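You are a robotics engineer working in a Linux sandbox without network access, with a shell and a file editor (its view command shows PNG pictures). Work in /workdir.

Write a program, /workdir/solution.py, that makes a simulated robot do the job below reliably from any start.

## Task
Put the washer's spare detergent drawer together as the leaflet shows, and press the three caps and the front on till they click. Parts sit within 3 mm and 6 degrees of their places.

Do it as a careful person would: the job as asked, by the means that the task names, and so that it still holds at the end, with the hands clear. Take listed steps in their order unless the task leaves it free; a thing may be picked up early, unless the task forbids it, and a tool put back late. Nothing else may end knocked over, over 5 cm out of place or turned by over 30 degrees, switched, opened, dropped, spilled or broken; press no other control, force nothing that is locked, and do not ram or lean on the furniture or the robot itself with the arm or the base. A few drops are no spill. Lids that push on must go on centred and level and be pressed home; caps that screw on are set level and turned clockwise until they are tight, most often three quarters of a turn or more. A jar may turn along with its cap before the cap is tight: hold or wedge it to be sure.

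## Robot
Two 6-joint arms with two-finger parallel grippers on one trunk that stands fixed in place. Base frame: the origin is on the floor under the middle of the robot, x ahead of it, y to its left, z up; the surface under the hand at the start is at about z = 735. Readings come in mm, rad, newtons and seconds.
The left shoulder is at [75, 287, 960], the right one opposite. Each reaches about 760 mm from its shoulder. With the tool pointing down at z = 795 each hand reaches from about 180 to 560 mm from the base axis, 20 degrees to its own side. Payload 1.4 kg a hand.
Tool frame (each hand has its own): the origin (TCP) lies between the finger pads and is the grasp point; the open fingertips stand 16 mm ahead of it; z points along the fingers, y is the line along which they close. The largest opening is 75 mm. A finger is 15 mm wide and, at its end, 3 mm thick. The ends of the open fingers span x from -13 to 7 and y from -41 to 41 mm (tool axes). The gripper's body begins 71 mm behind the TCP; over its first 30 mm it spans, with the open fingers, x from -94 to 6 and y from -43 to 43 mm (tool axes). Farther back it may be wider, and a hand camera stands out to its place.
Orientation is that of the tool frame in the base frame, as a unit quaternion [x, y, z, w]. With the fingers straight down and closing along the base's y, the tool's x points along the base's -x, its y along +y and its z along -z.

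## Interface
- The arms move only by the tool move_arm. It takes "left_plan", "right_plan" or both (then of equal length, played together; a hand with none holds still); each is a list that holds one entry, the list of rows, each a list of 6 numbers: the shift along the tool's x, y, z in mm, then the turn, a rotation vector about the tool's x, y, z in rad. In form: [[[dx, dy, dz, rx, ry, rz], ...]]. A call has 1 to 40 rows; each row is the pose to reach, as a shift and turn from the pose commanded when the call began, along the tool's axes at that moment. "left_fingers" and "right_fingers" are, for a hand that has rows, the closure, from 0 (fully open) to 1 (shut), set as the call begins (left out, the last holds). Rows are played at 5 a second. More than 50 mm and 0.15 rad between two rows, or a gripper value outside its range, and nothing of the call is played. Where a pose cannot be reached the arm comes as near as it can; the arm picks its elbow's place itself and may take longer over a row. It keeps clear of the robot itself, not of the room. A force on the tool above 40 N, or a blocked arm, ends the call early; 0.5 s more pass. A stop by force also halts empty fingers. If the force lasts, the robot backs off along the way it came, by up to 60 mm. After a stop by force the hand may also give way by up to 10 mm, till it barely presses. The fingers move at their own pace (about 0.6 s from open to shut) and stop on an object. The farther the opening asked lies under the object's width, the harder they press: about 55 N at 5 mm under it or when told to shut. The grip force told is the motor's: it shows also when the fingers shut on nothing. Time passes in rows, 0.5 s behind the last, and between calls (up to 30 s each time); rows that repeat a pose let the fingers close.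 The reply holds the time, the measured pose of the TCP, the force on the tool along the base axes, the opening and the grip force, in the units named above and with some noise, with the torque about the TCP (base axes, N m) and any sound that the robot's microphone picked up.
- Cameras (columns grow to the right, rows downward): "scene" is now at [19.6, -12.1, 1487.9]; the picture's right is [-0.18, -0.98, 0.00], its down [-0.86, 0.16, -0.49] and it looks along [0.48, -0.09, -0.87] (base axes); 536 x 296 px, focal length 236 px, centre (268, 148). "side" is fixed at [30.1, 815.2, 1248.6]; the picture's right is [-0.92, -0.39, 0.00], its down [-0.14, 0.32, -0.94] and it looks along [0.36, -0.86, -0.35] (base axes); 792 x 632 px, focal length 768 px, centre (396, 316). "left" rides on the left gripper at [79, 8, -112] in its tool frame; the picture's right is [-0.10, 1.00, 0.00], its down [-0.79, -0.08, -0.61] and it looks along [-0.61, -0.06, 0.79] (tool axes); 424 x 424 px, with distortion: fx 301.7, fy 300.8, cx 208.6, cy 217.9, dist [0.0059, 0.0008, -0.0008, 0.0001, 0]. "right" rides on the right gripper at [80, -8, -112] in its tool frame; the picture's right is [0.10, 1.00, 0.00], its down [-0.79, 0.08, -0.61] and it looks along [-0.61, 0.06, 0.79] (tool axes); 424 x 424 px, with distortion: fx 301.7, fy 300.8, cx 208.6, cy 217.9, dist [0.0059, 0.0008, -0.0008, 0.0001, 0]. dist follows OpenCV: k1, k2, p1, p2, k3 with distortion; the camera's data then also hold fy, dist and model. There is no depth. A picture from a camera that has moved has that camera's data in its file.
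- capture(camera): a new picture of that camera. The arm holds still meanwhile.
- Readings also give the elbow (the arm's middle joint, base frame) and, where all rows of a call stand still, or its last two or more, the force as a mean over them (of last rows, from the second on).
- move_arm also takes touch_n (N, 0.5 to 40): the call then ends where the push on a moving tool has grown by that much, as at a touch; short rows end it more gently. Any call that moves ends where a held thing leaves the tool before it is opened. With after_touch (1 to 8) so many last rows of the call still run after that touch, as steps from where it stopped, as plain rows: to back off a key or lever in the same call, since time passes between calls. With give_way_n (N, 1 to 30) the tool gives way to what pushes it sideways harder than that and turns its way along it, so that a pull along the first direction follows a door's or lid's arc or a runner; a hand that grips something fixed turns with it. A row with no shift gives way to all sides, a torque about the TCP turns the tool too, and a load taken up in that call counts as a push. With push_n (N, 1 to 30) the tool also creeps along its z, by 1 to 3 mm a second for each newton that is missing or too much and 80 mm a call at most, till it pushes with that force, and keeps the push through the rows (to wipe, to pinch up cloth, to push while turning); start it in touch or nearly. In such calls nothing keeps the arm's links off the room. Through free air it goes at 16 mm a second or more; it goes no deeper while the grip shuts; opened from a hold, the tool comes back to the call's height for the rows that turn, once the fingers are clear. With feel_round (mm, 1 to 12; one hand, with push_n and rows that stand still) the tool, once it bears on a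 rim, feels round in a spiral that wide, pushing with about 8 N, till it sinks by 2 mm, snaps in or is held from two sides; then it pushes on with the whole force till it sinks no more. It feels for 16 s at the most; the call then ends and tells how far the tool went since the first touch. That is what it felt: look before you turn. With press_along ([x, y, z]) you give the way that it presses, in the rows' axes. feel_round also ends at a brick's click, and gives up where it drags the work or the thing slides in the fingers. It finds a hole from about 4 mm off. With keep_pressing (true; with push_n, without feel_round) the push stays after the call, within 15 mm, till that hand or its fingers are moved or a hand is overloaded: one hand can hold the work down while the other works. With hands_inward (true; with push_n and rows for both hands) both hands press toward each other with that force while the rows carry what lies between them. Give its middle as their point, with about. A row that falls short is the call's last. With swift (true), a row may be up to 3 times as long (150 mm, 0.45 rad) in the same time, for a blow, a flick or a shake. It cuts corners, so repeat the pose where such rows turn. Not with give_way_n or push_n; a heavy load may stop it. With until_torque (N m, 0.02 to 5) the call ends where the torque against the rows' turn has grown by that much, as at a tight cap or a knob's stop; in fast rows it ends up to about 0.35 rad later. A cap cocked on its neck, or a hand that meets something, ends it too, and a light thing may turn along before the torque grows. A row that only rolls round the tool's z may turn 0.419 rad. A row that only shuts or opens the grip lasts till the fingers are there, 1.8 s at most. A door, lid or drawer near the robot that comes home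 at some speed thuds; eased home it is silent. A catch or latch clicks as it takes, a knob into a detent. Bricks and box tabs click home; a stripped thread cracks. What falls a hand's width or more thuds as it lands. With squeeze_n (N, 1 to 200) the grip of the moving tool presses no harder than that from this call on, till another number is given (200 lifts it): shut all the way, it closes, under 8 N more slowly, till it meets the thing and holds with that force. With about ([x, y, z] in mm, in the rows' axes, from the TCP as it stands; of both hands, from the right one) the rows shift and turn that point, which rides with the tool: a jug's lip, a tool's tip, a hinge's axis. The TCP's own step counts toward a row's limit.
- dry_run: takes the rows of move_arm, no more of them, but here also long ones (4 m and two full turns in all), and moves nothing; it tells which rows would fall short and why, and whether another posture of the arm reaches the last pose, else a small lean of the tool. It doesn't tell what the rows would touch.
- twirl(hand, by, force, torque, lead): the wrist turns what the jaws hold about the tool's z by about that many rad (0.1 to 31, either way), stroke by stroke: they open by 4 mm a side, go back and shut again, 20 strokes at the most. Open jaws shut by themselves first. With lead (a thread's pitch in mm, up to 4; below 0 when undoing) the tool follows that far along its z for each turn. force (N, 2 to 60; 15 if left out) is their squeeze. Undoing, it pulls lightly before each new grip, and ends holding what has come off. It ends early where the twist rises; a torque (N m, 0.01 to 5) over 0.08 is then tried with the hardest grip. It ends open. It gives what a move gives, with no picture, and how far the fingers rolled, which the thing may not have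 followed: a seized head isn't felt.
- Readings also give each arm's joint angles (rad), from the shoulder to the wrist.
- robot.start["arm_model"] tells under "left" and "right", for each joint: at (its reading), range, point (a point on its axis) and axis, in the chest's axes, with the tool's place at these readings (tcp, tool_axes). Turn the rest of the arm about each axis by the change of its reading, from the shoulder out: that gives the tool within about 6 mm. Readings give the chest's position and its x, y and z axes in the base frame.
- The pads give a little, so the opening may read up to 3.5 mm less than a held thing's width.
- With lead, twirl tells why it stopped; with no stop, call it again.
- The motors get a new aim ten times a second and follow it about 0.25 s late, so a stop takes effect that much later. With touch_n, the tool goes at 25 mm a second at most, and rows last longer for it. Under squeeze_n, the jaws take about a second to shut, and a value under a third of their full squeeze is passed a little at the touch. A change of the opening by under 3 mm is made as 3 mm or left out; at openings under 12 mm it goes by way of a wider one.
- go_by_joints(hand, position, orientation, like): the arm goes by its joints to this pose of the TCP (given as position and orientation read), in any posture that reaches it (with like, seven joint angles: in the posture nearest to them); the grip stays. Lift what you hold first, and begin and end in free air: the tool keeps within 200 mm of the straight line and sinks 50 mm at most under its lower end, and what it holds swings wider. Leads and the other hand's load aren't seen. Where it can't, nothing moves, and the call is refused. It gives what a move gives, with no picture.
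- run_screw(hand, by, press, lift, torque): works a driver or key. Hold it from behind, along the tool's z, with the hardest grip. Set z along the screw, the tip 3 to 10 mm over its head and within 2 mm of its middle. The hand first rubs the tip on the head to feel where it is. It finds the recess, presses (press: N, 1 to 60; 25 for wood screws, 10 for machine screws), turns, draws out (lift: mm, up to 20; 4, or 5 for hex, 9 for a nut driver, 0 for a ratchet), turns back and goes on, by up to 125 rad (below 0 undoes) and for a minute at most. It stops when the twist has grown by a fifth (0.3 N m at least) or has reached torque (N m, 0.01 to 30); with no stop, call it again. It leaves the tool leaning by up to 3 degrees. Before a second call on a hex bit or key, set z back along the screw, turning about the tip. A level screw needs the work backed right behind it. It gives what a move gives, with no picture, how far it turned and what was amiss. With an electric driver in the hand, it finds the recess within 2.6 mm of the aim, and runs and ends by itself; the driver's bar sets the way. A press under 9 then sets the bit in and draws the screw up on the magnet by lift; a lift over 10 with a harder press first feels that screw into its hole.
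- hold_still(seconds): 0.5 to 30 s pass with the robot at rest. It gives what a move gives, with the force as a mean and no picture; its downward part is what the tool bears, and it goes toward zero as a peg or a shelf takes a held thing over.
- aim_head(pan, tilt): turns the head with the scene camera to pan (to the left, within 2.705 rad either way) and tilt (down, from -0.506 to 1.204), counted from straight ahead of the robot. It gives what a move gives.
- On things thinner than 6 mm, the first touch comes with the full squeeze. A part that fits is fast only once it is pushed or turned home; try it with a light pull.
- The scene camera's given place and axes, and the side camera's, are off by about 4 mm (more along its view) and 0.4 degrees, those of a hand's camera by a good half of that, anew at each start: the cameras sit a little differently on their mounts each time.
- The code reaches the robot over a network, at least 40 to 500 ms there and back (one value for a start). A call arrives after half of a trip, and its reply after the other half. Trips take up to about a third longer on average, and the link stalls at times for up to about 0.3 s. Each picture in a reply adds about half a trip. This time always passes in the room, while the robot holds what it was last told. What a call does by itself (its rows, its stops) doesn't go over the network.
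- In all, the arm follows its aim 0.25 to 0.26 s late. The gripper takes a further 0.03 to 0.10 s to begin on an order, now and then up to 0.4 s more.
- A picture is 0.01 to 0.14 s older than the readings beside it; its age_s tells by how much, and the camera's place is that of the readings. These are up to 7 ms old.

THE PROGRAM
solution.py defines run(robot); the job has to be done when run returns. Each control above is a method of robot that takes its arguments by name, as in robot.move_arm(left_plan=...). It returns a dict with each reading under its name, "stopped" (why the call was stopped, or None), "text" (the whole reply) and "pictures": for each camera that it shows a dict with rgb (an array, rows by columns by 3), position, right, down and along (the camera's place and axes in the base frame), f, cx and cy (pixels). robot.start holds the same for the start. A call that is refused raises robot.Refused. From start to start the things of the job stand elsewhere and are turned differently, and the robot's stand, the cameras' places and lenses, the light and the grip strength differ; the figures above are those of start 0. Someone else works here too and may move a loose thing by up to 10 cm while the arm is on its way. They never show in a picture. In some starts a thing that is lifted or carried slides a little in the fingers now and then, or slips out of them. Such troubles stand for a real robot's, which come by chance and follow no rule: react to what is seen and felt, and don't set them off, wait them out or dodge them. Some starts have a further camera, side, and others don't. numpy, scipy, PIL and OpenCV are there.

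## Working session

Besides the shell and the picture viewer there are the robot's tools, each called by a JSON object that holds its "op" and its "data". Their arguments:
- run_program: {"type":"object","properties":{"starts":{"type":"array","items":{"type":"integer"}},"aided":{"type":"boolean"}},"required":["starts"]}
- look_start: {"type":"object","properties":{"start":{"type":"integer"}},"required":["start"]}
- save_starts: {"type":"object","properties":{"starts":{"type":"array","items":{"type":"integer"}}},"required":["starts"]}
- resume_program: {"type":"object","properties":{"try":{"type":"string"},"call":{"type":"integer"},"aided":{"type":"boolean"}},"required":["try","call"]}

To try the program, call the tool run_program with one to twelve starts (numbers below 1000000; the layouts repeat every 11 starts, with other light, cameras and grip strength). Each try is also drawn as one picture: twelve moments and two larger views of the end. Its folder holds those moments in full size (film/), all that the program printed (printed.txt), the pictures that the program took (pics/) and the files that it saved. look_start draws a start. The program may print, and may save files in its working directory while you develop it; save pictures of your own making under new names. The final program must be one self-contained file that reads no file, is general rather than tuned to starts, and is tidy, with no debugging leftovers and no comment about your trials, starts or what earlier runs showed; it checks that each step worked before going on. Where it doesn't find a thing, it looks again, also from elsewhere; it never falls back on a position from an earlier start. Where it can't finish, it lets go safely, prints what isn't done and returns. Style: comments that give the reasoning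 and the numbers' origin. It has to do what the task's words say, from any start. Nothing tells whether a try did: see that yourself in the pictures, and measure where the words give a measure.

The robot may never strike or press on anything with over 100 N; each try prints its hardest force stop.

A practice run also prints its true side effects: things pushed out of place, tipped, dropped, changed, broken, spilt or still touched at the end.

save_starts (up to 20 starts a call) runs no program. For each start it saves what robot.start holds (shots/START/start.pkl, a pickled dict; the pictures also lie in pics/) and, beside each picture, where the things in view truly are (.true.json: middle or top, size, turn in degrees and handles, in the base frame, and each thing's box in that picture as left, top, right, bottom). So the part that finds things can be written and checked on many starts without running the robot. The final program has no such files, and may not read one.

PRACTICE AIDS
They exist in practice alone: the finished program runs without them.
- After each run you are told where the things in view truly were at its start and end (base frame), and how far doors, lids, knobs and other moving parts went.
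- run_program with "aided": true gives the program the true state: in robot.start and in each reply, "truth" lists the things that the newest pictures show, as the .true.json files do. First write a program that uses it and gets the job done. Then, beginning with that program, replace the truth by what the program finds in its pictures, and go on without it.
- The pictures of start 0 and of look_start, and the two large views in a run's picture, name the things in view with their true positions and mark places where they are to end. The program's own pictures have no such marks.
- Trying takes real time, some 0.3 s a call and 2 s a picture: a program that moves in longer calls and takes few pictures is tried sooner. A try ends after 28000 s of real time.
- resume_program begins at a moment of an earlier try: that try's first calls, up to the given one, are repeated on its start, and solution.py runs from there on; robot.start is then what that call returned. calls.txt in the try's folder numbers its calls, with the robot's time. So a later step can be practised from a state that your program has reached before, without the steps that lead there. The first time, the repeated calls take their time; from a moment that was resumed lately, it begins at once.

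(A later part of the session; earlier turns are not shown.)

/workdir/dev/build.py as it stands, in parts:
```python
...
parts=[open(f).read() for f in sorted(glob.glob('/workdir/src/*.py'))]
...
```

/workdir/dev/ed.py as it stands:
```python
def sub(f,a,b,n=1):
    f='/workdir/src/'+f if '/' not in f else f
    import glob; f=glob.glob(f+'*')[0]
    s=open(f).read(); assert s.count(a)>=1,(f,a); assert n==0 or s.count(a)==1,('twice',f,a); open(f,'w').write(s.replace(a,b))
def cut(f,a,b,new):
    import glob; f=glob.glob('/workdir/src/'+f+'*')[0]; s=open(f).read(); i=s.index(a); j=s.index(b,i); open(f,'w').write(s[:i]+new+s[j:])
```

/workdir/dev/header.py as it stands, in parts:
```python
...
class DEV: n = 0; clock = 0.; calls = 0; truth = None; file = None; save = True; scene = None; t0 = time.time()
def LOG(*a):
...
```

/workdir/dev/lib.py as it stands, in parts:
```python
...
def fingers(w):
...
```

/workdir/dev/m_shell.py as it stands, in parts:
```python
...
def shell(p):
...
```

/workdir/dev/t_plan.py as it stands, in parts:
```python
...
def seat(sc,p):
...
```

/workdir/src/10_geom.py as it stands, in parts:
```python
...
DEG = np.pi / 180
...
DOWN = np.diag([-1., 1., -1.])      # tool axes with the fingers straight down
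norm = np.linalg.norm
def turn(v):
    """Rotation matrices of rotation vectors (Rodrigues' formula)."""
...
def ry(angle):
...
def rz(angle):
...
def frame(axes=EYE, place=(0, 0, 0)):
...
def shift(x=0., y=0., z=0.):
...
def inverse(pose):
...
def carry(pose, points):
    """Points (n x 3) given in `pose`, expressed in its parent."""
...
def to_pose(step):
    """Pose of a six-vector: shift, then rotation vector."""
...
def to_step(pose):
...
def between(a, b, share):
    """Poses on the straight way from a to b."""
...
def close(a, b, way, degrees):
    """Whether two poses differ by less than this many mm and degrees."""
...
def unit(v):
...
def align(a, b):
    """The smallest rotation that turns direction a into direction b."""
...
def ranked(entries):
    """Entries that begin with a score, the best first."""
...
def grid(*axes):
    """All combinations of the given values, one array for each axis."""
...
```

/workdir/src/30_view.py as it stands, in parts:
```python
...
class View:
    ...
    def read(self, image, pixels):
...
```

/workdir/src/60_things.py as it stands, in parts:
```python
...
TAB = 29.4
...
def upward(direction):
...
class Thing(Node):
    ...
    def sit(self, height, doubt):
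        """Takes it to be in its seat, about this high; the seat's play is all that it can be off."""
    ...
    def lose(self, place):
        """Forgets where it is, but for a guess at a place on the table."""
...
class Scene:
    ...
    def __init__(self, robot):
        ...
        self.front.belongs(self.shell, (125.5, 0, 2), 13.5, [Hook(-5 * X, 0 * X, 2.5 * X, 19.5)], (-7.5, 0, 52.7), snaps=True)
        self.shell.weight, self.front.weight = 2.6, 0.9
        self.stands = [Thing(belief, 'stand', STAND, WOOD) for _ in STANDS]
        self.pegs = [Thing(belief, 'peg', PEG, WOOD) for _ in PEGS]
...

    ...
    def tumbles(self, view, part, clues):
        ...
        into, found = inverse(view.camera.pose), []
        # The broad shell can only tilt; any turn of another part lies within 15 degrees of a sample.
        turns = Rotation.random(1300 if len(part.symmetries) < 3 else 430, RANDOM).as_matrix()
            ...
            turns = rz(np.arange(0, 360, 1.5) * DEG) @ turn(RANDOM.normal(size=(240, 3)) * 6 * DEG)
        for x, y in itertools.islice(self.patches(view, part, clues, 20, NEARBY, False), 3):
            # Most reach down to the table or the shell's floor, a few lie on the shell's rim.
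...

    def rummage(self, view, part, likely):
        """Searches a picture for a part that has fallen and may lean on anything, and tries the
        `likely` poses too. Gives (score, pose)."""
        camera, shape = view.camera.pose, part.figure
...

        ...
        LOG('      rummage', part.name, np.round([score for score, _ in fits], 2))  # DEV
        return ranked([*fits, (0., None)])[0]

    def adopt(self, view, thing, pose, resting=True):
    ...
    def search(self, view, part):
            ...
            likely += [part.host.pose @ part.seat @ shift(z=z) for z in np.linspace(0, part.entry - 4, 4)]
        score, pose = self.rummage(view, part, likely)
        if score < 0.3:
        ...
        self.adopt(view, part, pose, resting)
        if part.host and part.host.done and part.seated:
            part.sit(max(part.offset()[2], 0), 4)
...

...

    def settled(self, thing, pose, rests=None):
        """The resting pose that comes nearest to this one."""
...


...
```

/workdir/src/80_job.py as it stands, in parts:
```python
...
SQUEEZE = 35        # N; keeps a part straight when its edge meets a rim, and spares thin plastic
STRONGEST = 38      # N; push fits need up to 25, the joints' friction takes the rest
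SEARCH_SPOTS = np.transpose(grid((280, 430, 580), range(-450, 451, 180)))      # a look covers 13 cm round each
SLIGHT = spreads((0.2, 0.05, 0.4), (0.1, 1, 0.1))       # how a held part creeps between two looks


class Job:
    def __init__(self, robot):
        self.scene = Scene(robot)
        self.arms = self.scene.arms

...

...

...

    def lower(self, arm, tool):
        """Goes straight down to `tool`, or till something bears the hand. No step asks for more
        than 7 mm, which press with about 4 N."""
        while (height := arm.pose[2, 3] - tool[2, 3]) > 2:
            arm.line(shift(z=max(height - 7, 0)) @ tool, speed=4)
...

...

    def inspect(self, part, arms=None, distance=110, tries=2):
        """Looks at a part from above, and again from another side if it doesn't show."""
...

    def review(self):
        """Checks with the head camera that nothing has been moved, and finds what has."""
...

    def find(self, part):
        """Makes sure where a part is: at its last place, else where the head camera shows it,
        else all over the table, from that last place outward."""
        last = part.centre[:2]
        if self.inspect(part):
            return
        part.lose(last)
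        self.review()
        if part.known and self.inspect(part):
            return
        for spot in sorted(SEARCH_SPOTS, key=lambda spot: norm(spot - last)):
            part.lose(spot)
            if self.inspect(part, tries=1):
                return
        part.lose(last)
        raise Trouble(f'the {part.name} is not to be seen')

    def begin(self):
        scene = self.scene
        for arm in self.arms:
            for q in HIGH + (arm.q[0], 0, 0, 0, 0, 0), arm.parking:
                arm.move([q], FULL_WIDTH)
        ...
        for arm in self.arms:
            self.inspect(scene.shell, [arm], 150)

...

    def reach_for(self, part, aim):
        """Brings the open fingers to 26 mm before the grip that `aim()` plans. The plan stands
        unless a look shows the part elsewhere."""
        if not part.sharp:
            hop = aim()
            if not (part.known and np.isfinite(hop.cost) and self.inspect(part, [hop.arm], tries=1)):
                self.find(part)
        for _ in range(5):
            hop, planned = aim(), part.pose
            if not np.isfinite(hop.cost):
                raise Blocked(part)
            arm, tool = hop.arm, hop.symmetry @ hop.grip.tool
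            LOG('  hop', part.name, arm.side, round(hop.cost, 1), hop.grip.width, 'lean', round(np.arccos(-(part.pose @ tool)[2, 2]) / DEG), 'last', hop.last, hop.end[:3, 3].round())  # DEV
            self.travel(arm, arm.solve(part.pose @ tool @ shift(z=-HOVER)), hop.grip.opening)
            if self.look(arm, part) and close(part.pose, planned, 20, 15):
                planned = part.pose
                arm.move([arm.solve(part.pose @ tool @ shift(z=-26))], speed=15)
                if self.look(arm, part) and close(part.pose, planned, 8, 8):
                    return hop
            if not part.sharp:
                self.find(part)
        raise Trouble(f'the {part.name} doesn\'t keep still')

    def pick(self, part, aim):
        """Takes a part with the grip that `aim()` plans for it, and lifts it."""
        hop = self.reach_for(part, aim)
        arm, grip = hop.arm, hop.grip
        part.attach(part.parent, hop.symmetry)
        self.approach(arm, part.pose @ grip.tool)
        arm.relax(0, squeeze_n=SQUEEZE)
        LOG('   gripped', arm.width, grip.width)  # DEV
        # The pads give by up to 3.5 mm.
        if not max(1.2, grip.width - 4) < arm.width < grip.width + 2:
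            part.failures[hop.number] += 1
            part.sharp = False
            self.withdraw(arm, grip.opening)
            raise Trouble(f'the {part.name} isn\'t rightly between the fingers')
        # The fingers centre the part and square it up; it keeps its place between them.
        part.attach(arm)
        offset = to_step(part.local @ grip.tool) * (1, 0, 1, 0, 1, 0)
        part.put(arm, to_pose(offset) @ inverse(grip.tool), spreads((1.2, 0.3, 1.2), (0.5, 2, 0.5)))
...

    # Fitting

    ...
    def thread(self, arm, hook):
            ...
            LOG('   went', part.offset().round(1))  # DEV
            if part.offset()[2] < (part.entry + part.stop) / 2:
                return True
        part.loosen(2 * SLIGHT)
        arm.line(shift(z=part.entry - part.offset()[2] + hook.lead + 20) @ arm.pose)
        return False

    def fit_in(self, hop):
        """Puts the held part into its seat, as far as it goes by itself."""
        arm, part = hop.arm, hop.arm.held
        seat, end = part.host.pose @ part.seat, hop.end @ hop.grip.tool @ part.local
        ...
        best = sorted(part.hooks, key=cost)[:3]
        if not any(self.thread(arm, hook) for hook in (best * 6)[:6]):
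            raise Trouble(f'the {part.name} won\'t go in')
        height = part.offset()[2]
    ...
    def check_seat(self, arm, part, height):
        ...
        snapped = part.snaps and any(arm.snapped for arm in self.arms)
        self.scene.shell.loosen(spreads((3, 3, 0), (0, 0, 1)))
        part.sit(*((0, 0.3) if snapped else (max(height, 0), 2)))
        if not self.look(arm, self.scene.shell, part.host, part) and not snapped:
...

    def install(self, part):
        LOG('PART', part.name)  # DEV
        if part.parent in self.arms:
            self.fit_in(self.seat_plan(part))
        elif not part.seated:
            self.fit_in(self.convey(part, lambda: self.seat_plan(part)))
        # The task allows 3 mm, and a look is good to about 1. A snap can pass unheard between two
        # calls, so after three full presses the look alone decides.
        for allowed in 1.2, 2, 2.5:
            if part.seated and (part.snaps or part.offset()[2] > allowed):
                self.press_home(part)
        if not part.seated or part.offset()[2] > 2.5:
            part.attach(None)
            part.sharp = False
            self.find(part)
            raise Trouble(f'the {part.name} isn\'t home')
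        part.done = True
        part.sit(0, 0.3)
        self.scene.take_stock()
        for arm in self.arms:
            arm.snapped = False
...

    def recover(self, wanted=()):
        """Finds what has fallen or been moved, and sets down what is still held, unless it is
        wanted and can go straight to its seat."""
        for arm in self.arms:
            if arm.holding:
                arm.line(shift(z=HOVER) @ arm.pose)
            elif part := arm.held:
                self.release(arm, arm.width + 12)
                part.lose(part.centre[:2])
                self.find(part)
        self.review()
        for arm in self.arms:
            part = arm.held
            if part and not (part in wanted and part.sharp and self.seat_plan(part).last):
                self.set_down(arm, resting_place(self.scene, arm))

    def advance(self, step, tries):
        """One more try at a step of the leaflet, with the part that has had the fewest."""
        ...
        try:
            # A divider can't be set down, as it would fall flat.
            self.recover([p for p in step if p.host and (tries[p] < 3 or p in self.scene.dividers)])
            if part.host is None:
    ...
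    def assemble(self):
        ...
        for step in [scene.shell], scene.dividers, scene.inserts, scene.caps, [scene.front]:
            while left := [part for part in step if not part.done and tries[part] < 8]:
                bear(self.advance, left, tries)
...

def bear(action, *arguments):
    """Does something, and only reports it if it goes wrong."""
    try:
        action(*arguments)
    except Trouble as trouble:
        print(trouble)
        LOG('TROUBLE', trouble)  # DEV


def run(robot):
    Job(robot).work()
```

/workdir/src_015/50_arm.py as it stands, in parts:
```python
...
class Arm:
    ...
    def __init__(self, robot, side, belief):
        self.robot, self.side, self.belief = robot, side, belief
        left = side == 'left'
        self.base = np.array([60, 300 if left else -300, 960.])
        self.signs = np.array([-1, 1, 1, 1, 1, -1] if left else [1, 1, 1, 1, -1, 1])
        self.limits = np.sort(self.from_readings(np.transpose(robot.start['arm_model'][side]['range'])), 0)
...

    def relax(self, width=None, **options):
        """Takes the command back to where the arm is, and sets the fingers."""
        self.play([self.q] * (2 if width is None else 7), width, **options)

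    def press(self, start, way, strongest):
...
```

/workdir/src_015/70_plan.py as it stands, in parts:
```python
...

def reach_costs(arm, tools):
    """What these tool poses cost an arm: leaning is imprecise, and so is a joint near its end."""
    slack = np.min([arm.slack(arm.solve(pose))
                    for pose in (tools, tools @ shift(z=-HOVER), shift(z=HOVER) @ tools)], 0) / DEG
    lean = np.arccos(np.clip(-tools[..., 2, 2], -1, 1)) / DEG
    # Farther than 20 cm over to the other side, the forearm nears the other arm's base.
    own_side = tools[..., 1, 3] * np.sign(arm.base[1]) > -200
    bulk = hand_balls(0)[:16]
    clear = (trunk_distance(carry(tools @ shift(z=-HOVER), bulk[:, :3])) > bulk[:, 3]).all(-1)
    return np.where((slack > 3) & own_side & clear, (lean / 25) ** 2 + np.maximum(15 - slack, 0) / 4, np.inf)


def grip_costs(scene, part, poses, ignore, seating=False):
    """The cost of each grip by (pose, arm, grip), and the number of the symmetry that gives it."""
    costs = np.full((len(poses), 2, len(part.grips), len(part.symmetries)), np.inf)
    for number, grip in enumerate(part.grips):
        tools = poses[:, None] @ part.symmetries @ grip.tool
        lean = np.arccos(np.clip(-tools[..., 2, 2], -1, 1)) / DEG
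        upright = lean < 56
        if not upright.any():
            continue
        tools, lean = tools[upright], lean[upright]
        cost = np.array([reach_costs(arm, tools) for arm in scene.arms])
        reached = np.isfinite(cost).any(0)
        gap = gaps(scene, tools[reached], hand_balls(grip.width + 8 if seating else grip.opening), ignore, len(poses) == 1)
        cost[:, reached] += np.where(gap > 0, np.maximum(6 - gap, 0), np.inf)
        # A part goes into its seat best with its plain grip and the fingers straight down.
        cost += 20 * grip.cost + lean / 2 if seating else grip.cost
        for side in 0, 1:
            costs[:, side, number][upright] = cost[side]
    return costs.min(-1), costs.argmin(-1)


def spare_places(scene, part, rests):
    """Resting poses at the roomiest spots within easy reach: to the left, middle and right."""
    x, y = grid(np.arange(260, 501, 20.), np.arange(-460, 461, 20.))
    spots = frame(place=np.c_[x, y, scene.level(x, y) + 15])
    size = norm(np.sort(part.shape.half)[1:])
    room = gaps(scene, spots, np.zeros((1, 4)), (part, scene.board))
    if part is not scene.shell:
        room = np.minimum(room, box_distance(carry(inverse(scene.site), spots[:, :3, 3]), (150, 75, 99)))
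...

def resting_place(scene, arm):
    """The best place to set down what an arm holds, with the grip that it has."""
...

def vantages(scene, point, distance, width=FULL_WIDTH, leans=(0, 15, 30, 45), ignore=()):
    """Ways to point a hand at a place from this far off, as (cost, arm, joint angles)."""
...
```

View /workdir/m0.png

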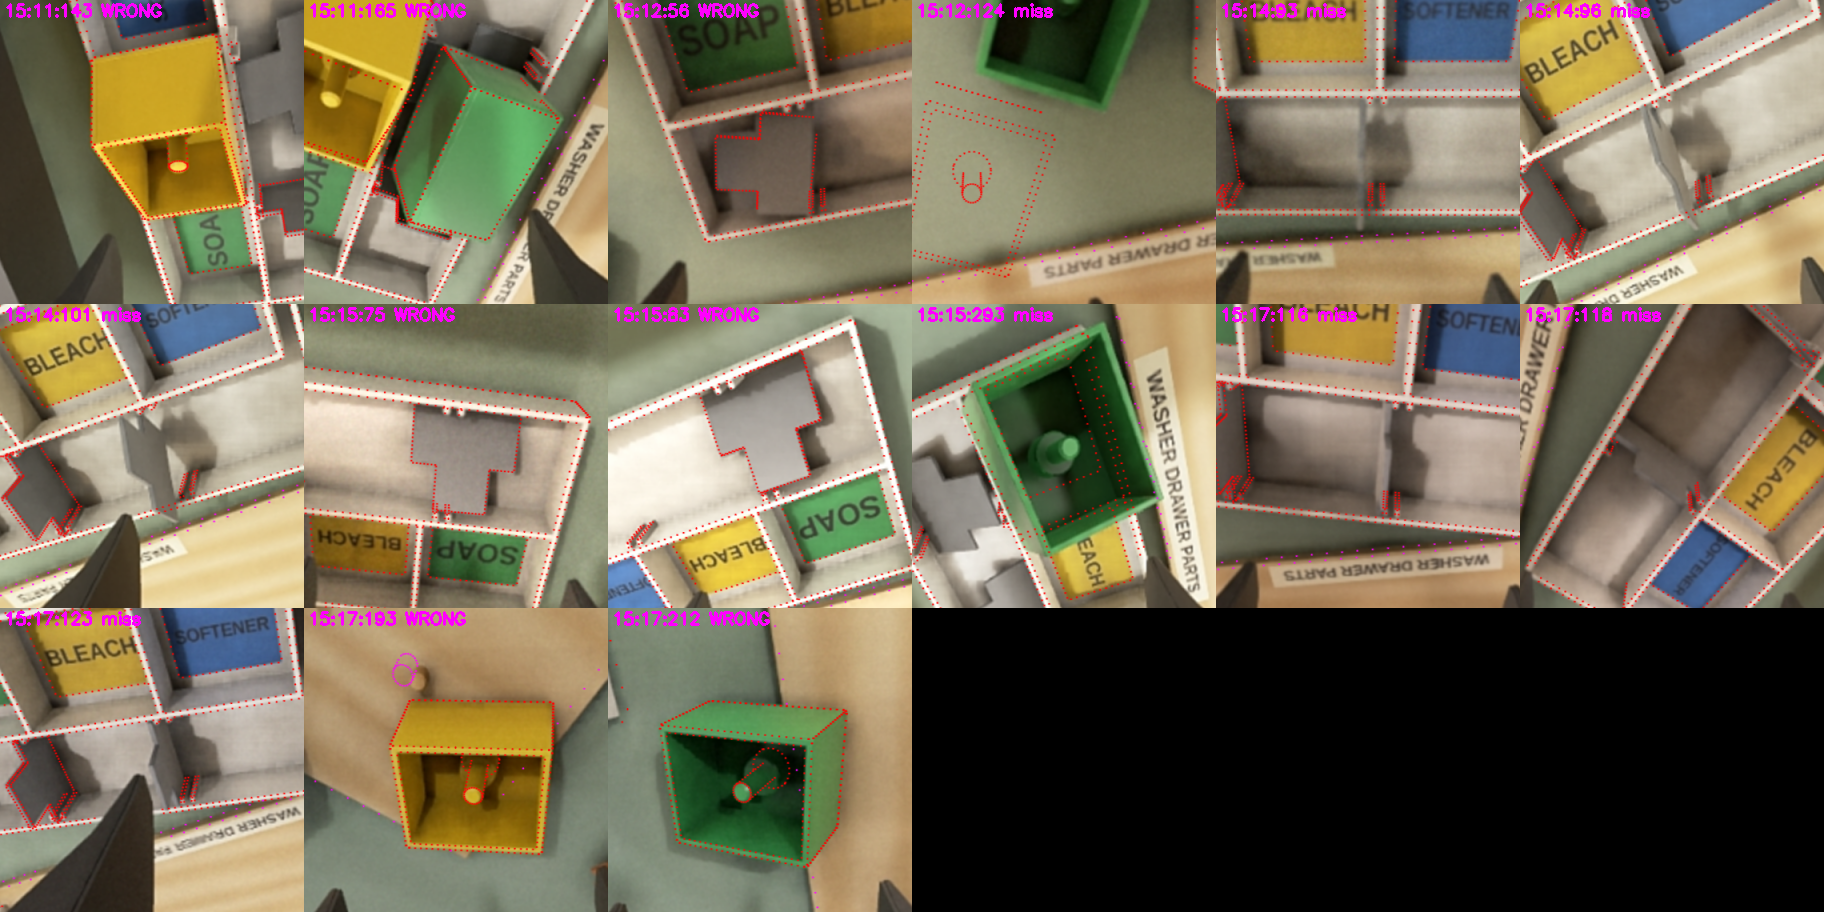

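View /workdir/m1.png

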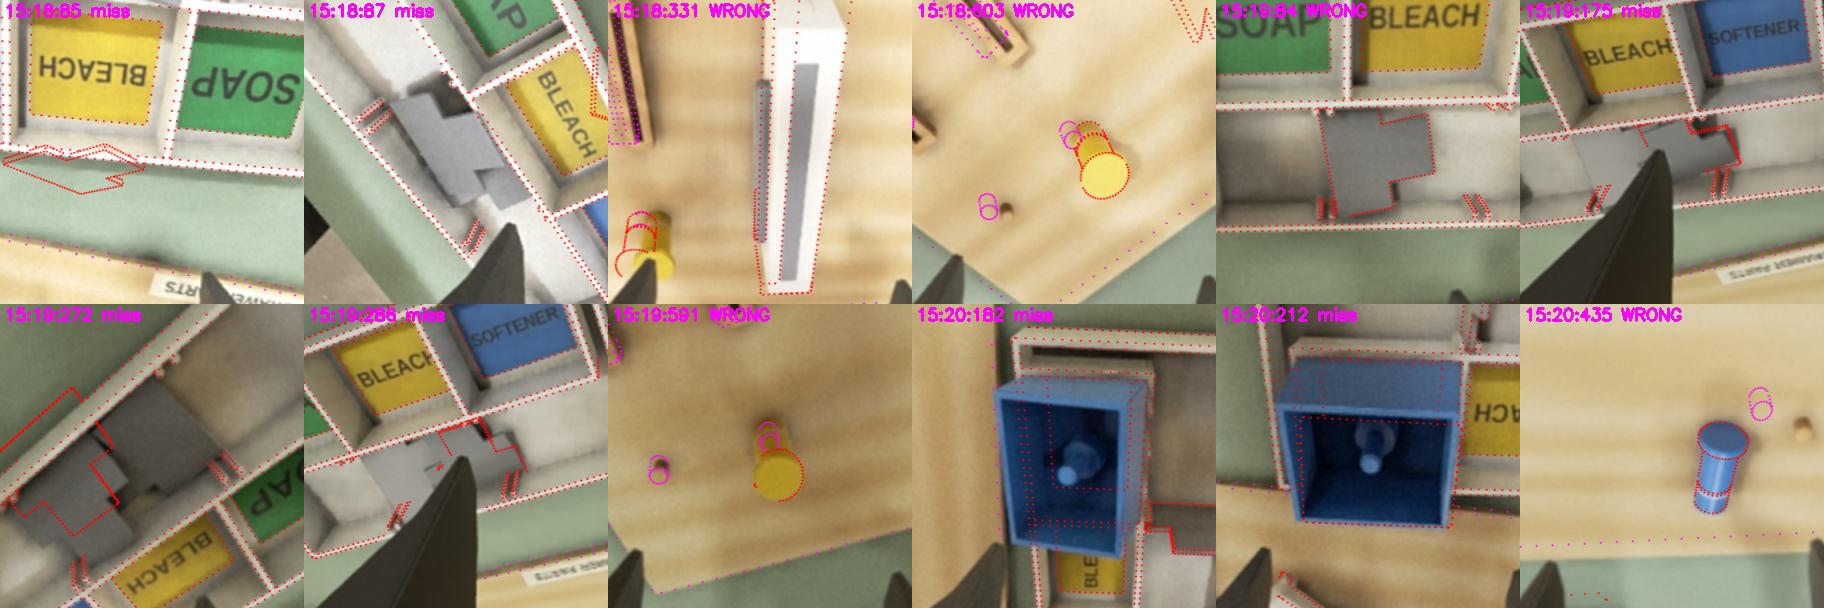

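```bash
cd /workdir/dev && cat > x7.py <<'EOF'
from ed import *
cut('60','        # The broad shell can only tilt','        for x, y in itertools.islice(self.patches(view, part, clues','''        # Many land nearly upright, and the broad shell always does. The others may also have any
        # other turn; each lies within about 15 degrees of a sample.
        count = 1 if len(part.symmetries) > 2 else 3
        turns = turn(RANDOM.normal(size=(120 * count, 3)) * 12 * DEG) @ rz(np.arange(0, 360, 3 / count) * DEG)
        if part is not self.shell:
            turns = np.concatenate([turns, Rotation.random(400 * count, RANDOM).as_matrix()])
''')
sub('60','''`likely` poses too. Gives (score, pose)."""''','''`likely` poses too. Gives the best fits as (score, pose)."""''')
sub('60','        return ranked([*fits, (0., None)])[0]\n','        return fits\n')
cut('60','        score, pose = self.rummage(view, part, likely)','        if part.host and part.host.done and part.seated','''        # Lying plainly on the table is the likelier, so that counts a third more.
        fits = [(score * (3 + self.rests(part, pose)), pose) for score, pose in self.rummage(view, part, likely)
                if score > 0.3]
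        if not fits:
            return False
        pose = ranked(fits)[0][1]
        self.adopt(view, part, pose, self.rests(part, pose))
''')
sub('60','''    def settled(self''','''    def rests(self, part, pose):
        """Whether a part at this pose lies level on the table."""
        rest, middle = self.settled(part, pose), part.shape.middle[None]
        level = ((pose @ part.symmetries)[:, 2, :3] @ rest[2, :3]).max() > np.cos(6 * DEG)
        return bool(level and norm(carry(rest, middle) - carry(pose, middle)) < 7)

    def settled(self''')
sub('60',"        self.shell.weight, self.front.weight = 2.6, 0.9\n","        self.shell.weight, self.front.weight = 2.6, 0.9\n")

# ---- arm
sub('50','''        self.robot, self.side, self.belief = robot, side, belief
        left = side == 'left'
''','''        self.robot, self.side, self.belief = robot, side, belief
        left = side == 'left'
        self.number = 0 if left else 1
''')
sub('50','''    def relax(self, width=None, **options):
        """Takes the command back to where the arm is, and sets the fingers."""
        self.play([self.q] * (2 if width is None else 7), width, **options)
''','''    def squeeze(self, force):
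        """Shuts the fingers with this force (N); that takes them about a second."""
        self.play([self.backward(self.command)] * 7, 0, squeeze_n=force)

    def open(self, width):
        """Takes the command back to where the arm is, so that it won't spring, and opens the fingers."""
        self.play([self.q] * 7, width)
''')

# ---- plan
cut('70','def reach_costs','def spare_places','''def reach_costs(arm, tools):
    """What these tool poses cost an arm: leaning is imprecise, and so is a joint near its end."""
    q = arm.solve(np.array([tools, tools @ shift(z=-HOVER), shift(z=HOVER) @ tools]))
    slack = arm.slack(q).min(0) / DEG
    lean = np.arccos(np.clip(-tools[..., 2, 2], -1, 1)) / DEG
    # Farther than 20 cm over to the other side, the forearm nears the other arm's base.
    own_side = tools[..., 1, 3] * np.sign(arm.base[1]) > -200
    # The robot guards its trunk by the poses as they are read.
    bulk = hand_balls(0)[:16]
    clear = (trunk_distance(carry(arm.forward(q), bulk[:, :3])) > bulk[:, 3]).all((0, -1))
    return np.where((slack > 3) & own_side & clear, (lean / 25) ** 2 + np.maximum(15 - slack, 0) / 4, np.inf)


def openings(scene, grip, tools, ignore):
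    """The gaps round the hand when it is about to grip, and how wide it opens for that: in a tight
    spot only 4 mm a side, which counts as 3 mm less room."""
    widths = np.array([grip.opening, min(grip.width + 8, FULL_WIDTH)])
    found = np.array([gaps(scene, tools, hand_balls(width), ignore, True) for width in widths])
    found[1] = np.minimum(found[1], 5) - 3
    return found.max(0), widths[found.argmax(0)]


def grip_costs(scene, part, grips, poses, ignore, purpose):
    """The cost of each grip by (pose, arm, grip), and the number of the symmetry that gives it.
    The purpose is to 'pick' a part, to 'place' it or to 'seat' it."""
    costs = np.full((len(poses), 2, len(grips), len(part.symmetries)), np.inf)
    for number, grip in enumerate(grips):
        tools = poses[:, None] @ part.symmetries @ grip.tool
        lean = np.arccos(np.clip(-tools[..., 2, 2], -1, 1)) / DEG
        # Leaning over a divider's slot, the hand would meet the shell's walls.
        upright = lean < (35 if purpose == 'seat' and part in scene.dividers else 56)
        if not upright.any():
            continue
        tools, lean = tools[upright], lean[upright]
        cost = np.array([reach_costs(arm, tools) for arm in scene.arms])
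        reached = np.isfinite(cost).any(0)
        if purpose == 'pick':
            gap = openings(scene, grip, tools[reached], ignore)[0]
        else:
            width = round(grip.width + 8) if purpose == 'seat' else grip.opening
            gap = gaps(scene, tools[reached], hand_balls(width), ignore)
        # The balls are stouter than the hand, so a small overlap is at worst a light touch.
        cost[:, reached] += np.where(gap > -4, np.maximum(6 - gap, 0) + 6 * np.maximum(-gap, 0), np.inf)
        # A part goes into its seat best with its plain grip and the fingers straight down.
        cost += 20 * grip.cost + lean / 2 if purpose == 'seat' else grip.cost
        for side in 0, 1:
            costs[:, side, number][upright] = cost[side]
    return costs.min(-1), costs.argmin(-1)


def pick_costs(scene, part, ignore=()):
    """The cost by (arm, grip) of picking a part where it is, and the symmetries for that."""
    costs, turns = grip_costs(scene, part, part.grips, part.pose[None], (part, *ignore), 'pick')
    return costs[0] + 6 * part.failures, turns[0]


def seat_costs(scene, part, seats):
    return grip_costs(scene, part, part.grips, seats, scene.parts, 'seat')[0]


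''')
cut('70','def resting_place','def vantages','''def plan(scene, part, goals, prices=0., host=None, width=None):
    """The first hop of the cheapest chain of picks and places that takes a part to one of
    `goals`. These are its seat if `host` is given; with `width`, the last grip has to have that."""
    if not len(goals):
        return Hop(np.inf, *[None] * 5, False)
    grips, numbers = part.grips, np.arange(len(part.grips))
    if part.parent in scene.arms:
        # The grip that it has, as the pictures show it, is one more grip and the only one to begin with.
        arm = part.parent
        grips, numbers = [*grips, grips[arm.grip]._replace(tool=inverse(part.local))], [*numbers, arm.grip]
        start, symmetry = np.full((2, len(grips)), np.inf), np.zeros((2, len(grips)), int)
        start[arm.number, -1] = 0
    else:
        start, symmetry = pick_costs(scene, part)
        for side, arm in enumerate(scene.arms):
            # A hand that is already there is left there, unless another grip is clearly better.
            tools = part.pose @ part.symmetries[symmetry[side]] @ [grip.tool for grip in grips]
            start[side] += 1.5 * np.minimum(norm(arm.solve(tools) - arm.q, axis=1) / (45 * DEG), 1)
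    ignore, purpose = ((part, scene.shell, host), 'seat') if host else ((part,), 'place')
    costs, turns = grip_costs(scene, part, grips, goals, ignore, purpose)
    costs[..., [width not in (None, grip.width) for grip in grips]] = np.inf
    ends, values = goals, np.zeros(len(goals)) + prices
    if (start + (costs + values[:, None, None]).min(0)).min() > HOP and np.isfinite(start).any():
        places = spare_places(scene, part, part.rests[:part.steady])
        more = grip_costs(scene, part, grips, places, (part,), 'place')
        ends, costs, turns = (np.concatenate(pair) for pair in zip((goals, costs, turns), (places, *more)))
        values = np.r_[values, np.full(len(places), np.inf)]
        for _ in range(5):
            onward = (costs + values[:, None, None]).min(0)[:, :len(part.grips)] + 6 * part.failures
            values[len(goals):] = HOP + (more[0][..., :len(part.grips)] + onward).min((1, 2))
    total = start + costs + values[:, None, None]
    end, side, grip = np.unravel_index(total.argmin(), total.shape)
    return Hop(total.min(), scene.arms[side], grips[grip], numbers[grip], part.symmetries[symmetry[side, grip]],
               ends[end] @ part.symmetries[turns[end, side, grip]], end < len(goals) and total.min() < np.inf)


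def shell_sites(scene):
    """Level places for the drawer that lie lengthwise between the arms, with what each costs,
    and for each the loose parts that are in the way."""
    x, y, yaw = grid(np.arange(240, 421, 10.), np.arange(-60, 61, 20.), np.r_[-120:-59:5, 60:121:5] * DEG)
    poses = frame(rz(yaw), np.c_[x, y, scene.level(x, y)])
    outline = np.vstack([load_balls(scene.shell), load_balls(scene.front, scene.front.seat)])
    points = carry(poses, outline[outline[:, 2] < 3, :3])
    inside = scene.inside_board(points[..., 0], points[..., 1])
    # The front reaches down to 2 mm over the table, so it has to keep off the board's edge as well.
    level = ((inside.min(1) > 0) | (inside.max(1) < -10)) & (lookup(scene.top, points).min(1) > 5)
    prices = np.abs(x - 300) / 20 + np.abs(y) / 20 + np.abs(np.cos(yaw)) * 4
    prices = (prices + np.maximum(18 - np.abs(inside).min(1), 0))[level]
    poses = poses[level]
    fixed = gaps(scene, poses, outline, (scene.board, *scene.parts))
    loose = [part for part in scene.parts[1:] if part.known and part.parent is None]
    near = [gaps(scene, poses, outline, [t for t in scene.things if t is not part]) for part in loose]
    near = np.reshape(near, (len(loose), len(poses))).T
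    crowding = near < np.minimum(fixed, 25)[:, None]
    prices += np.maximum(30 - fixed, 0) + 2 * HOP * crowding.sum(1)
    order = np.array([i for i in np.argsort(prices) if fixed[i] > 8][:120], int)
    poses, prices, crowding = poses[order], prices[order], crowding[order]
    for part in (*scene.dividers, *scene.inserts, scene.front):
        if not part.done:
            # A divider can't stand on the table, so its first grip has to serve for its slot too.
            start = np.minimum(pick_costs(scene, part, [scene.shell])[0], 200 if part.parent in scene.stands else HOP)
            prices += np.minimum((start + seat_costs(scene, part, poses @ part.seat)).min((1, 2)), 200)
    order = np.argsort(prices)
    return poses[order], prices[order], [list(itertools.compress(loose, row)) for row in crowding[order]]


def ledges(scene, divider):
    """Poses in which a divider slants by 25 degrees with its foot against the board's edge, where
    there is room to raise it, and what each costs."""
    half, feet = scene.board.shape.half, []
    for quarter in range(4):
        across, along = half[quarter % 2], half[1 - quarter % 2]
        feet += [scene.board.pose @ frame(rz(quarter * 90 * DEG)) @ shift(-across - 1.4, y)
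                 for y in np.arange(40 - along, along - 39, 20)]
    feet = np.array(feet)
    room = gaps(scene, feet, np.array([(0, 0, 40, 30), (-45, 0, 40, 30)]), (divider, scene.board))
    # It ends with the fingers straight down over the edge, the camera to either side.
    ends = [feet @ frame(DOWN @ rz(roll), 55 * Z) for roll in (0, np.pi)]
    prices = np.min([reach_costs(arm, tools) for arm in scene.arms for tools in ends], 0) + np.maximum(40 - room, 0) / 4
    fit = (room > 10) & np.isfinite(prices) & (lookup(scene.top, (feet @ shift(x=-60))[:, :3, 3]) > 0)
    return feet[fit] @ frame(ry(-65 * DEG), 1.2 * Z), prices[fit]


''')

# ---- job
cut('80','    def inspect(self','    def review(self','''    def inspect(self, part, arms=None, distance=110, tries=3):
        """Looks at a part from above. If it doesn't show, looks again from another side: at best
        from square to the earlier ones, since a thin part may have been edge-on."""
        scene, sides = self.scene, np.zeros((0, 2))
        near = [scene.shell] * bool(scene.shell.known and norm(part.centre - scene.shell.centre) < 200)

        def cost(way):
            price, arm, q = way
            alike = sides @ arm.forward(q)[:2, 0]
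            return price + norm(q - arm.q) / 2 + (6 * alike ** 2 + 6 * np.maximum(alike, 0)).sum()

        for _ in range(tries):
            ways = [way for way in vantages(scene, part.centre, distance + part.shape.half[2])
                    if way[1] in (arms or self.arms) and not way[1].held]
            if not ways:
                break
            _, arm, q = min(ways, key=cost)
            sides = np.vstack([sides, arm.forward(q)[:2, 0]])
            self.travel(arm, q, FULL_WIDTH)
            if self.look(arm, *near, part, seek=True):
                return True
        return False

''')
cut('80','    def find(self','    def begin(','''    def find(self, part):
        """Finds a part afresh: at its last place, else where the head camera shows it, else all
        over the table, from that last place outward."""
        last = part.centre[:2]
        if part.parent not in self.scene.stands:
            part.attach(None)
        part.sharp = False
        if self.inspect(part):
            return
        part.lose(last)
        self.review()
        if part.known and self.inspect(part):
            return
        for spot in sorted(SEARCH_SPOTS, key=lambda spot: norm(spot - last)):
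            part.lose(spot)
            if self.inspect(part, tries=1):
                return
        part.lose(last)
        raise Trouble(f'the {part.name} is not to be seen')

''')
sub('80',"self.inspect(scene.shell, [arm], 150)","self.inspect(scene.shell, [arm], 150, 2)")
cut('80','    def reach_for(self','    # Fitting','''    def reach_for(self, part, aim):
        """Brings the open fingers to 26 mm before the grip that `aim()` plans. The plan stands
        unless a look shows the part elsewhere."""
        if not part.sharp:
            hop = aim()
            if not (part.known and np.isfinite(hop.cost) and self.inspect(part, [hop.arm], tries=1)):
                self.find(part)
        for _ in range(5):
            hop, planned = aim(), part.pose
            if not np.isfinite(hop.cost):
                raise Blocked(part)
            arm, tool = hop.arm, hop.symmetry @ hop.grip.tool
            width = openings(self.scene, hop.grip, (part.pose @ tool)[None], [part])[1][0]
            LOG('  hop', part.name, arm.side, round(hop.cost, 1), hop.grip.width, width, 'lean', round(np.arccos(-(part.pose @ tool)[2, 2]) / DEG), 'last', hop.last, hop.end[:3, 3].round())  # DEV
            self.travel(arm, arm.solve(part.pose @ tool @ shift(z=-HOVER)), width)
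            if self.look(arm, part) and close(part.pose, planned, 20, 15):
                planned = part.pose
                arm.move([arm.solve(part.pose @ tool @ shift(z=-26))], speed=15)
                if self.look(arm, part) and close(part.pose, planned, 8, 8):
                    return hop
            if not part.sharp:
                part.failures[arm.number, hop.number] += 0.5
                self.find(part)
        raise Trouble(f'the {part.name} doesn\\'t keep still')

    def pick(self, part, aim):
        """Takes a part with the grip that `aim()` plans for it, and lifts it."""
        hop = self.reach_for(part, aim)
        arm, grip, width = hop.arm, hop.grip, hop.arm.width
        part.attach(part.parent, hop.symmetry)
        part.failures[arm.number, hop.number] += 1      # till the grip has proved good
        self.approach(arm, part.pose @ grip.tool)
        self.lower(arm, shift(z=-grip.sink) @ part.pose @ grip.tool, grip.sink)
        arm.squeeze(SQUEEZE)
        LOG('   gripped', arm.width, grip.width, (to_step(inverse(part.pose @ grip.tool) @ arm.pose) / spreads(1, 1)).round(1))  # DEV
        # The pads give by up to 3.5 mm.
        if not max(1.2, grip.width - 4) < arm.width < grip.width + 2:
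            part.sharp = False
            self.withdraw(arm, width)
            raise Trouble(f'the {part.name} isn\\'t rightly between the fingers')
        # The fingers centre the part and square it up; it keeps its place between them.
        part.source = part.pose
        part.attach(arm)
        offset = to_step(part.local @ grip.tool) * (1, 0, 1, 0, 1, 0)
        part.put(arm, to_pose(offset) @ inverse(grip.tool), spreads((1.2, 0.3, 1.2), (0.5, 2, 0.5)))
        if grip.sink:
            part.loosen(spreads((1, 0, 2), (3, 6, 1)))
        arm.held, arm.grip = part, hop.number
        arm.line(shift(z=HOVER) @ arm.pose)
        part.failures[arm.number, hop.number] -= self.look(arm, part)
        return hop

    def withdraw(self, arm, width):
        arm.open(min(width, FULL_WIDTH))
        arm.line(arm.pose @ shift(z=-HOVER))

    def release(self, arm, width):
        part, arm.held = arm.held, None
        part.attach(None)
        self.withdraw(arm, width)

    def set_down(self, arm, pose):
        scene, part = self.scene, arm.held
        self.travel(arm, arm.solve(shift(z=HOVER) @ pose @ inverse(part.local)))
        self.look(arm, part)
        arm.line(shift(z=8) @ pose @ inverse(part.local))
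        self.look(arm, part)
        self.lower(arm, shift(z=-18) @ pose @ inverse(part.local))
        LOG('   set down', (to_step(inverse(pose) @ part.pose) / spreads(1, 1)).round(1))  # DEV
        self.release(arm, arm.width + 20)
        if scene.rests(part, pose):
            part.put(None, scene.settled(part, part.pose), spreads((3, 3, 0.4), (0.3, 0.3, 3)))
            part.sharp = True
            self.look(arm, part)
        else:
            self.find(part)

    def convey(self, part, aim):
        """Hop by hop till the last one, which is returned with the part in the hand."""
        for _ in range(8):
            hop = aim() if part.parent in self.arms else self.pick(part, aim)
            if not np.isfinite(hop.cost):
                raise Blocked(part)
            if hop.last:
                return hop
            self.set_down(hop.arm, hop.end)
        raise Trouble(f'the {part.name} won\\'t come nearer')

    def set_aside(self, part):
        """Takes a part to the open table. If no grip can lay it down level, it is let go aslant to
        find its own rest; if there is no room, it is put back."""
        def aim():
            up = part.pose[2, :3]
            steady = max(np.vstack([rest[2] @ part.symmetries[:, :3, :3] for rest in part.rests[:part.steady]]), key=up.dot)
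            for share in 1, 0.5, 0:
                hop = plan(self.scene, part, spare_places(self.scene, part, [upward(unit(up + share * (steady - up)))]))
                if np.isfinite(hop.cost):
                    return hop
            return plan(self.scene, part, part.source[None]) if part.parent in self.arms else hop

        hop = self.convey(part, aim)
        self.set_down(hop.arm, hop.end)

    def make_way(self, part):
        """Does something about a part that can't be taken to its seat. If it can be gripped, it is
        fetched out; else the nearest thing that keeps the fingers from it is moved. The shell is
        moved if that is the thing, or if the seat is out of reach."""
        scene = self.scene

        def free_of(other):
            ignore = other, *(p for p in scene.parts if p.done and other is scene.shell)
            return np.isfinite(pick_costs(scene, part, ignore)[0]).any()

        if part.parent in self.arms:
            return self.set_aside(part)
        loose = sorted((p for p in scene.parts if p.parent is None and p.known), key=lambda p: norm(p.centre - part.centre))
        other = next(filter(free_of, loose), None)
        seats = part.host.pose @ part.seat[None] if part.host else None
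        if other is scene.shell or part.parent or (part.host and np.isinf(seat_costs(scene, part, seats)).all()):
            self.bring_shell(part)
        elif other:
            self.set_aside(other)
        else:
            self.find(part)

    def bring_shell(self, away_from=None):
        scene, held = self.scene, self.scene.shell.parent
        sites, prices, crowds = shell_sites(scene)
        good = [i for i, crowd in enumerate(crowds) if away_from not in crowd and not (held and crowd)]
        if not good:
            raise Trouble('there is no room for the drawer')
        scene.site = sites[good[0]]
        for part in crowds[good[0]]:
            self.set_aside(part)
        good = [i for i in good if set(crowds[i]) <= set(crowds[good[0]])]
        hop = self.convey(scene.shell, lambda: plan(scene, scene.shell, sites[good], prices[good] - prices[good[0]]))
        self.set_down(hop.arm, hop.end)
        scene.site = scene.shell.pose
        scene.shell.done |= scene.shell.sharp

    def stand_up(self, divider):
        """A divider that lies flat can be taken only by its edges, square to the fingers. Held
        lightly by its tab, with its foot against the board's edge, it swivels between the
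        fingertips as the hand swings it upright."""
        scene = self.scene
        hop = self.convey(divider, lambda: plan(scene, divider, *ledges(scene, divider), width=TAB))
        arm, slanted = hop.arm, hop.end
        inward = -unit(slanted[:3, 2] * (1, 1, 0))
        self.travel(arm, arm.solve(frame(place=HOVER * Z - 10 * inward) @ slanted @ inverse(divider.local)))
        self.look(arm, scene.board, divider)
        self.lower(arm, frame(place=-3 * Z - 10 * inward) @ slanted @ inverse(divider.local))
        arm.squeeze(SWIVEL)
        tips = inverse(divider.local) @ shift(z=FINGER[0, 0])
        # At the end the fingers point along the tab and have half of its length between them.
        along = frame(align(tips[:3, 2], -Z) @ tips[:3, :3], 42 * Z)
        upright = frame(align(slanted[:3, 2], Z) @ slanted[:3, :3], slanted[:3, 3])
        # The arm is soft: 8 mm of command beyond the edge press with about 2 N.
        share = np.linspace(0, 1, 7)
        beyond = frame(place=np.outer(8 - 5 * share, inward) - 3 * Z)
        arm.line(*beyond @ between(slanted, upright, share) @ between(tips, along, share) @ shift(z=-FINGER[0, 0]), speed=4)
        arm.squeeze(SQUEEZE)
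        divider.put(arm, inverse(along @ shift(z=-FINGER[0, 0])), spreads((3, 0.3, 4), (1, 15, 1)))
        arm.line(shift(z=HOVER) @ arm.pose)
        self.look(arm, divider)
        LOG('   stood up', divider.sharp, (to_step(divider.local @ along @ shift(z=-FINGER[0, 0])) / spreads(1, 1)).round(1))  # DEV

''')
sub('80','''    def lower(self, arm, tool):
        """Goes straight down to `tool`, or till something bears the hand. No step asks for more
        than 7 mm, which press with about 4 N."""
        while (height := arm.pose[2, 3] - tool[2, 3]) > 2:''','''    def lower(self, arm, tool):
        """Goes straight down to `tool`, or till something bears the hand. No step asks for more
        than 7 mm, which press with about 4 N."""
        while (height := arm.pose[2, 3] - tool[2, 3]) > 2:''')
sub('80','''        self.lower(arm, shift(z=-grip.sink) @ part.pose @ grip.tool, grip.sink)
''','''        if grip.sink:
            self.lower(arm, shift(z=-grip.sink) @ part.pose @ grip.tool)
''')
sub('80','''STRONGEST = 38 ''','''SWIVEL = 3          # N; lets a part turn between the fingertips
STRONGEST = 38 ''')
sub('80','''            if part.offset()[2] < (part.entry + part.stop) / 2:
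                return True
''','''            if part.offset()[2] < (part.entry + part.stop) / 2:
                # A thin part can also go down beside its seat, or else it has dragged the shell along.
                if norm(part.offset()[:2]) > 3.8:
                    self.scene.shell.loosen(DRAGGED)
                    self.look(arm, self.scene.shell, part.host, part)
                if norm(part.offset()[:2]) < 3.8:
                    return True
                break
''')
sub('80','''        self.scene.shell.loosen(spreads((3, 3, 0), (0, 0, 1)))
        part.sit(*''','''        self.scene.shell.loosen(DRAGGED)
        part.sit(*''')
sub('80','''

class Job:''','''
DRAGGED = spreads((3, 3, 0), (0, 0, 1))                 # how the shell gives way to a part that is put in


class Job:''')
sub('80','''SLIGHT = spreads((0.2, 0.05, 0.4), (0.1, 1, 0.1))       # how a held part creeps between two looks

DRAGGED''','''SLIGHT = spreads((0.2, 0.05, 0.4), (0.1, 1, 0.1))       # how a held part creeps between two looks
DRAGGED''') if 'looks\n\nDRAGGED' in open('/workdir/src/80_job.py').read() else None
sub('80','''        if not any(self.thread(arm, hook) for hook in (best * 6)[:6]):
''','''        part.failures[arm.number, arm.grip] += 1        # tells against this grip if there is another try
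        if not any(self.thread(arm, hook) for hook in (best * 6)[:6]):
''')
sub('80','''                raise Trouble(f'the {part.name} is not to be seen')
            touch''','''                return self.find(part)
            touch''')
cut('80','    def install(self','        part.done = True','''    def install(self, part):
        LOG('PART', part.name)  # DEV
        scene = self.scene
        if not part.known:
            self.find(part)
        if part is scene.front and gaps(scene, scene.shell.pose[None], load_balls(part, part.seat), scene.parts)[0] < 1:
            return self.bring_shell()
        if part.parent in self.arms or not part.seated:
            if part in scene.dividers and part.parent not in scene.stands and not self.seat_plan(part).last:
                self.stand_up(part)
            self.fit_in(self.convey(part, lambda: self.seat_plan(part)))
        # The task allows 3 mm, and a look is good to about 1. A snap can pass unheard between two
        # calls, so after three full presses a look that shows no gap will do.
        for allowed in 1.2, 2, 2.5:
            if part.seated and (part.snaps or part.offset()[2] > allowed):
                self.press_home(part)
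        if not part.seated or part.offset()[2] > (1 if part.snaps else 2.5):
            self.find(part)
            raise Trouble(f'the {part.name} isn\\'t home')
''')
cut('80','    def recover(self','    def advance','''    def recover(self, wanted=()):
        """Finds what has fallen or been moved, and sets down what is still held, unless it is wanted."""
        for arm in self.arms:
            if arm.holding:
                arm.line(shift(z=HOVER) @ arm.pose)
                self.look(arm, arm.held)
            elif part := arm.held:
                self.release(arm, arm.width + 12)
                part.lose(part.centre[:2])
                self.find(part)
        self.review()
        for arm in self.arms:
            if arm.held and not (arm.held in wanted and arm.held.sharp):
                self.set_aside(arm.held)

''')
sub('80','''            # A divider can't be set down, as it would fall flat.
            self.recover([p for p in step if p.host and (tries[p] < 3 or p in self.scene.dividers)])''','''            # What hasn't gone in after two tries with one grip is set down and taken anew.
            self.recover([p for p in step if tries[p] % 3 < 2])''')
sub('80',"tries[part] < 8]","tries[part] < 12]")
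cut('80','def bear(','def run(','''def bear(action, *arguments):
    """Does something, and only reports it if it goes wrong. That also covers a refused call or a
    fit that breaks down: whatever happens, the hands have to end empty and clear."""
    try:
        action(*arguments)
    except Exception as trouble:
        print(trouble)
        LOG('TROUBLE', trouble if isinstance(trouble, Trouble) else 'CRASH ' + traceback.format_exc())  # DEV
        if not isinstance(trouble, Trouble): print('CRASH', traceback.format_exc()[-300:])  # DEV


''')
EOF
python3 x7.py; cd ..; grep -n "relax" src/*; python3 dev/build.py; python3 dev/names.py; sed -n 1,14p src/80_job.py
```

```text
2275 lines
undefined set()
unused ['nodes', 'P', 'attempt', '__getattr__', 'os']
attrs set()


# ----------------------------------------------------------------- the job

SQUEEZE = 35        # N; keeps a part straight when its edge meets a rim, and spares thin plastic
SWIVEL = 3          # N; lets a part turn between the fingertips
STRONGEST = 38      # N; push fits need up to 25, the joints' friction takes the rest
SEARCH_SPOTS = np.transpose(grid((280, 430, 580), range(-450, 451, 180)))      # a look covers 13 cm round each
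SLIGHT = spreads((0.2, 0.05, 0.4), (0.1, 1, 0.1))       # how a held part creeps between two looks
DRAGGED = spreads((3, 3, 0), (0, 0, 1))                 # how the shell gives way to a part that is put in


class Job:
    def __init__(self, robot):
```

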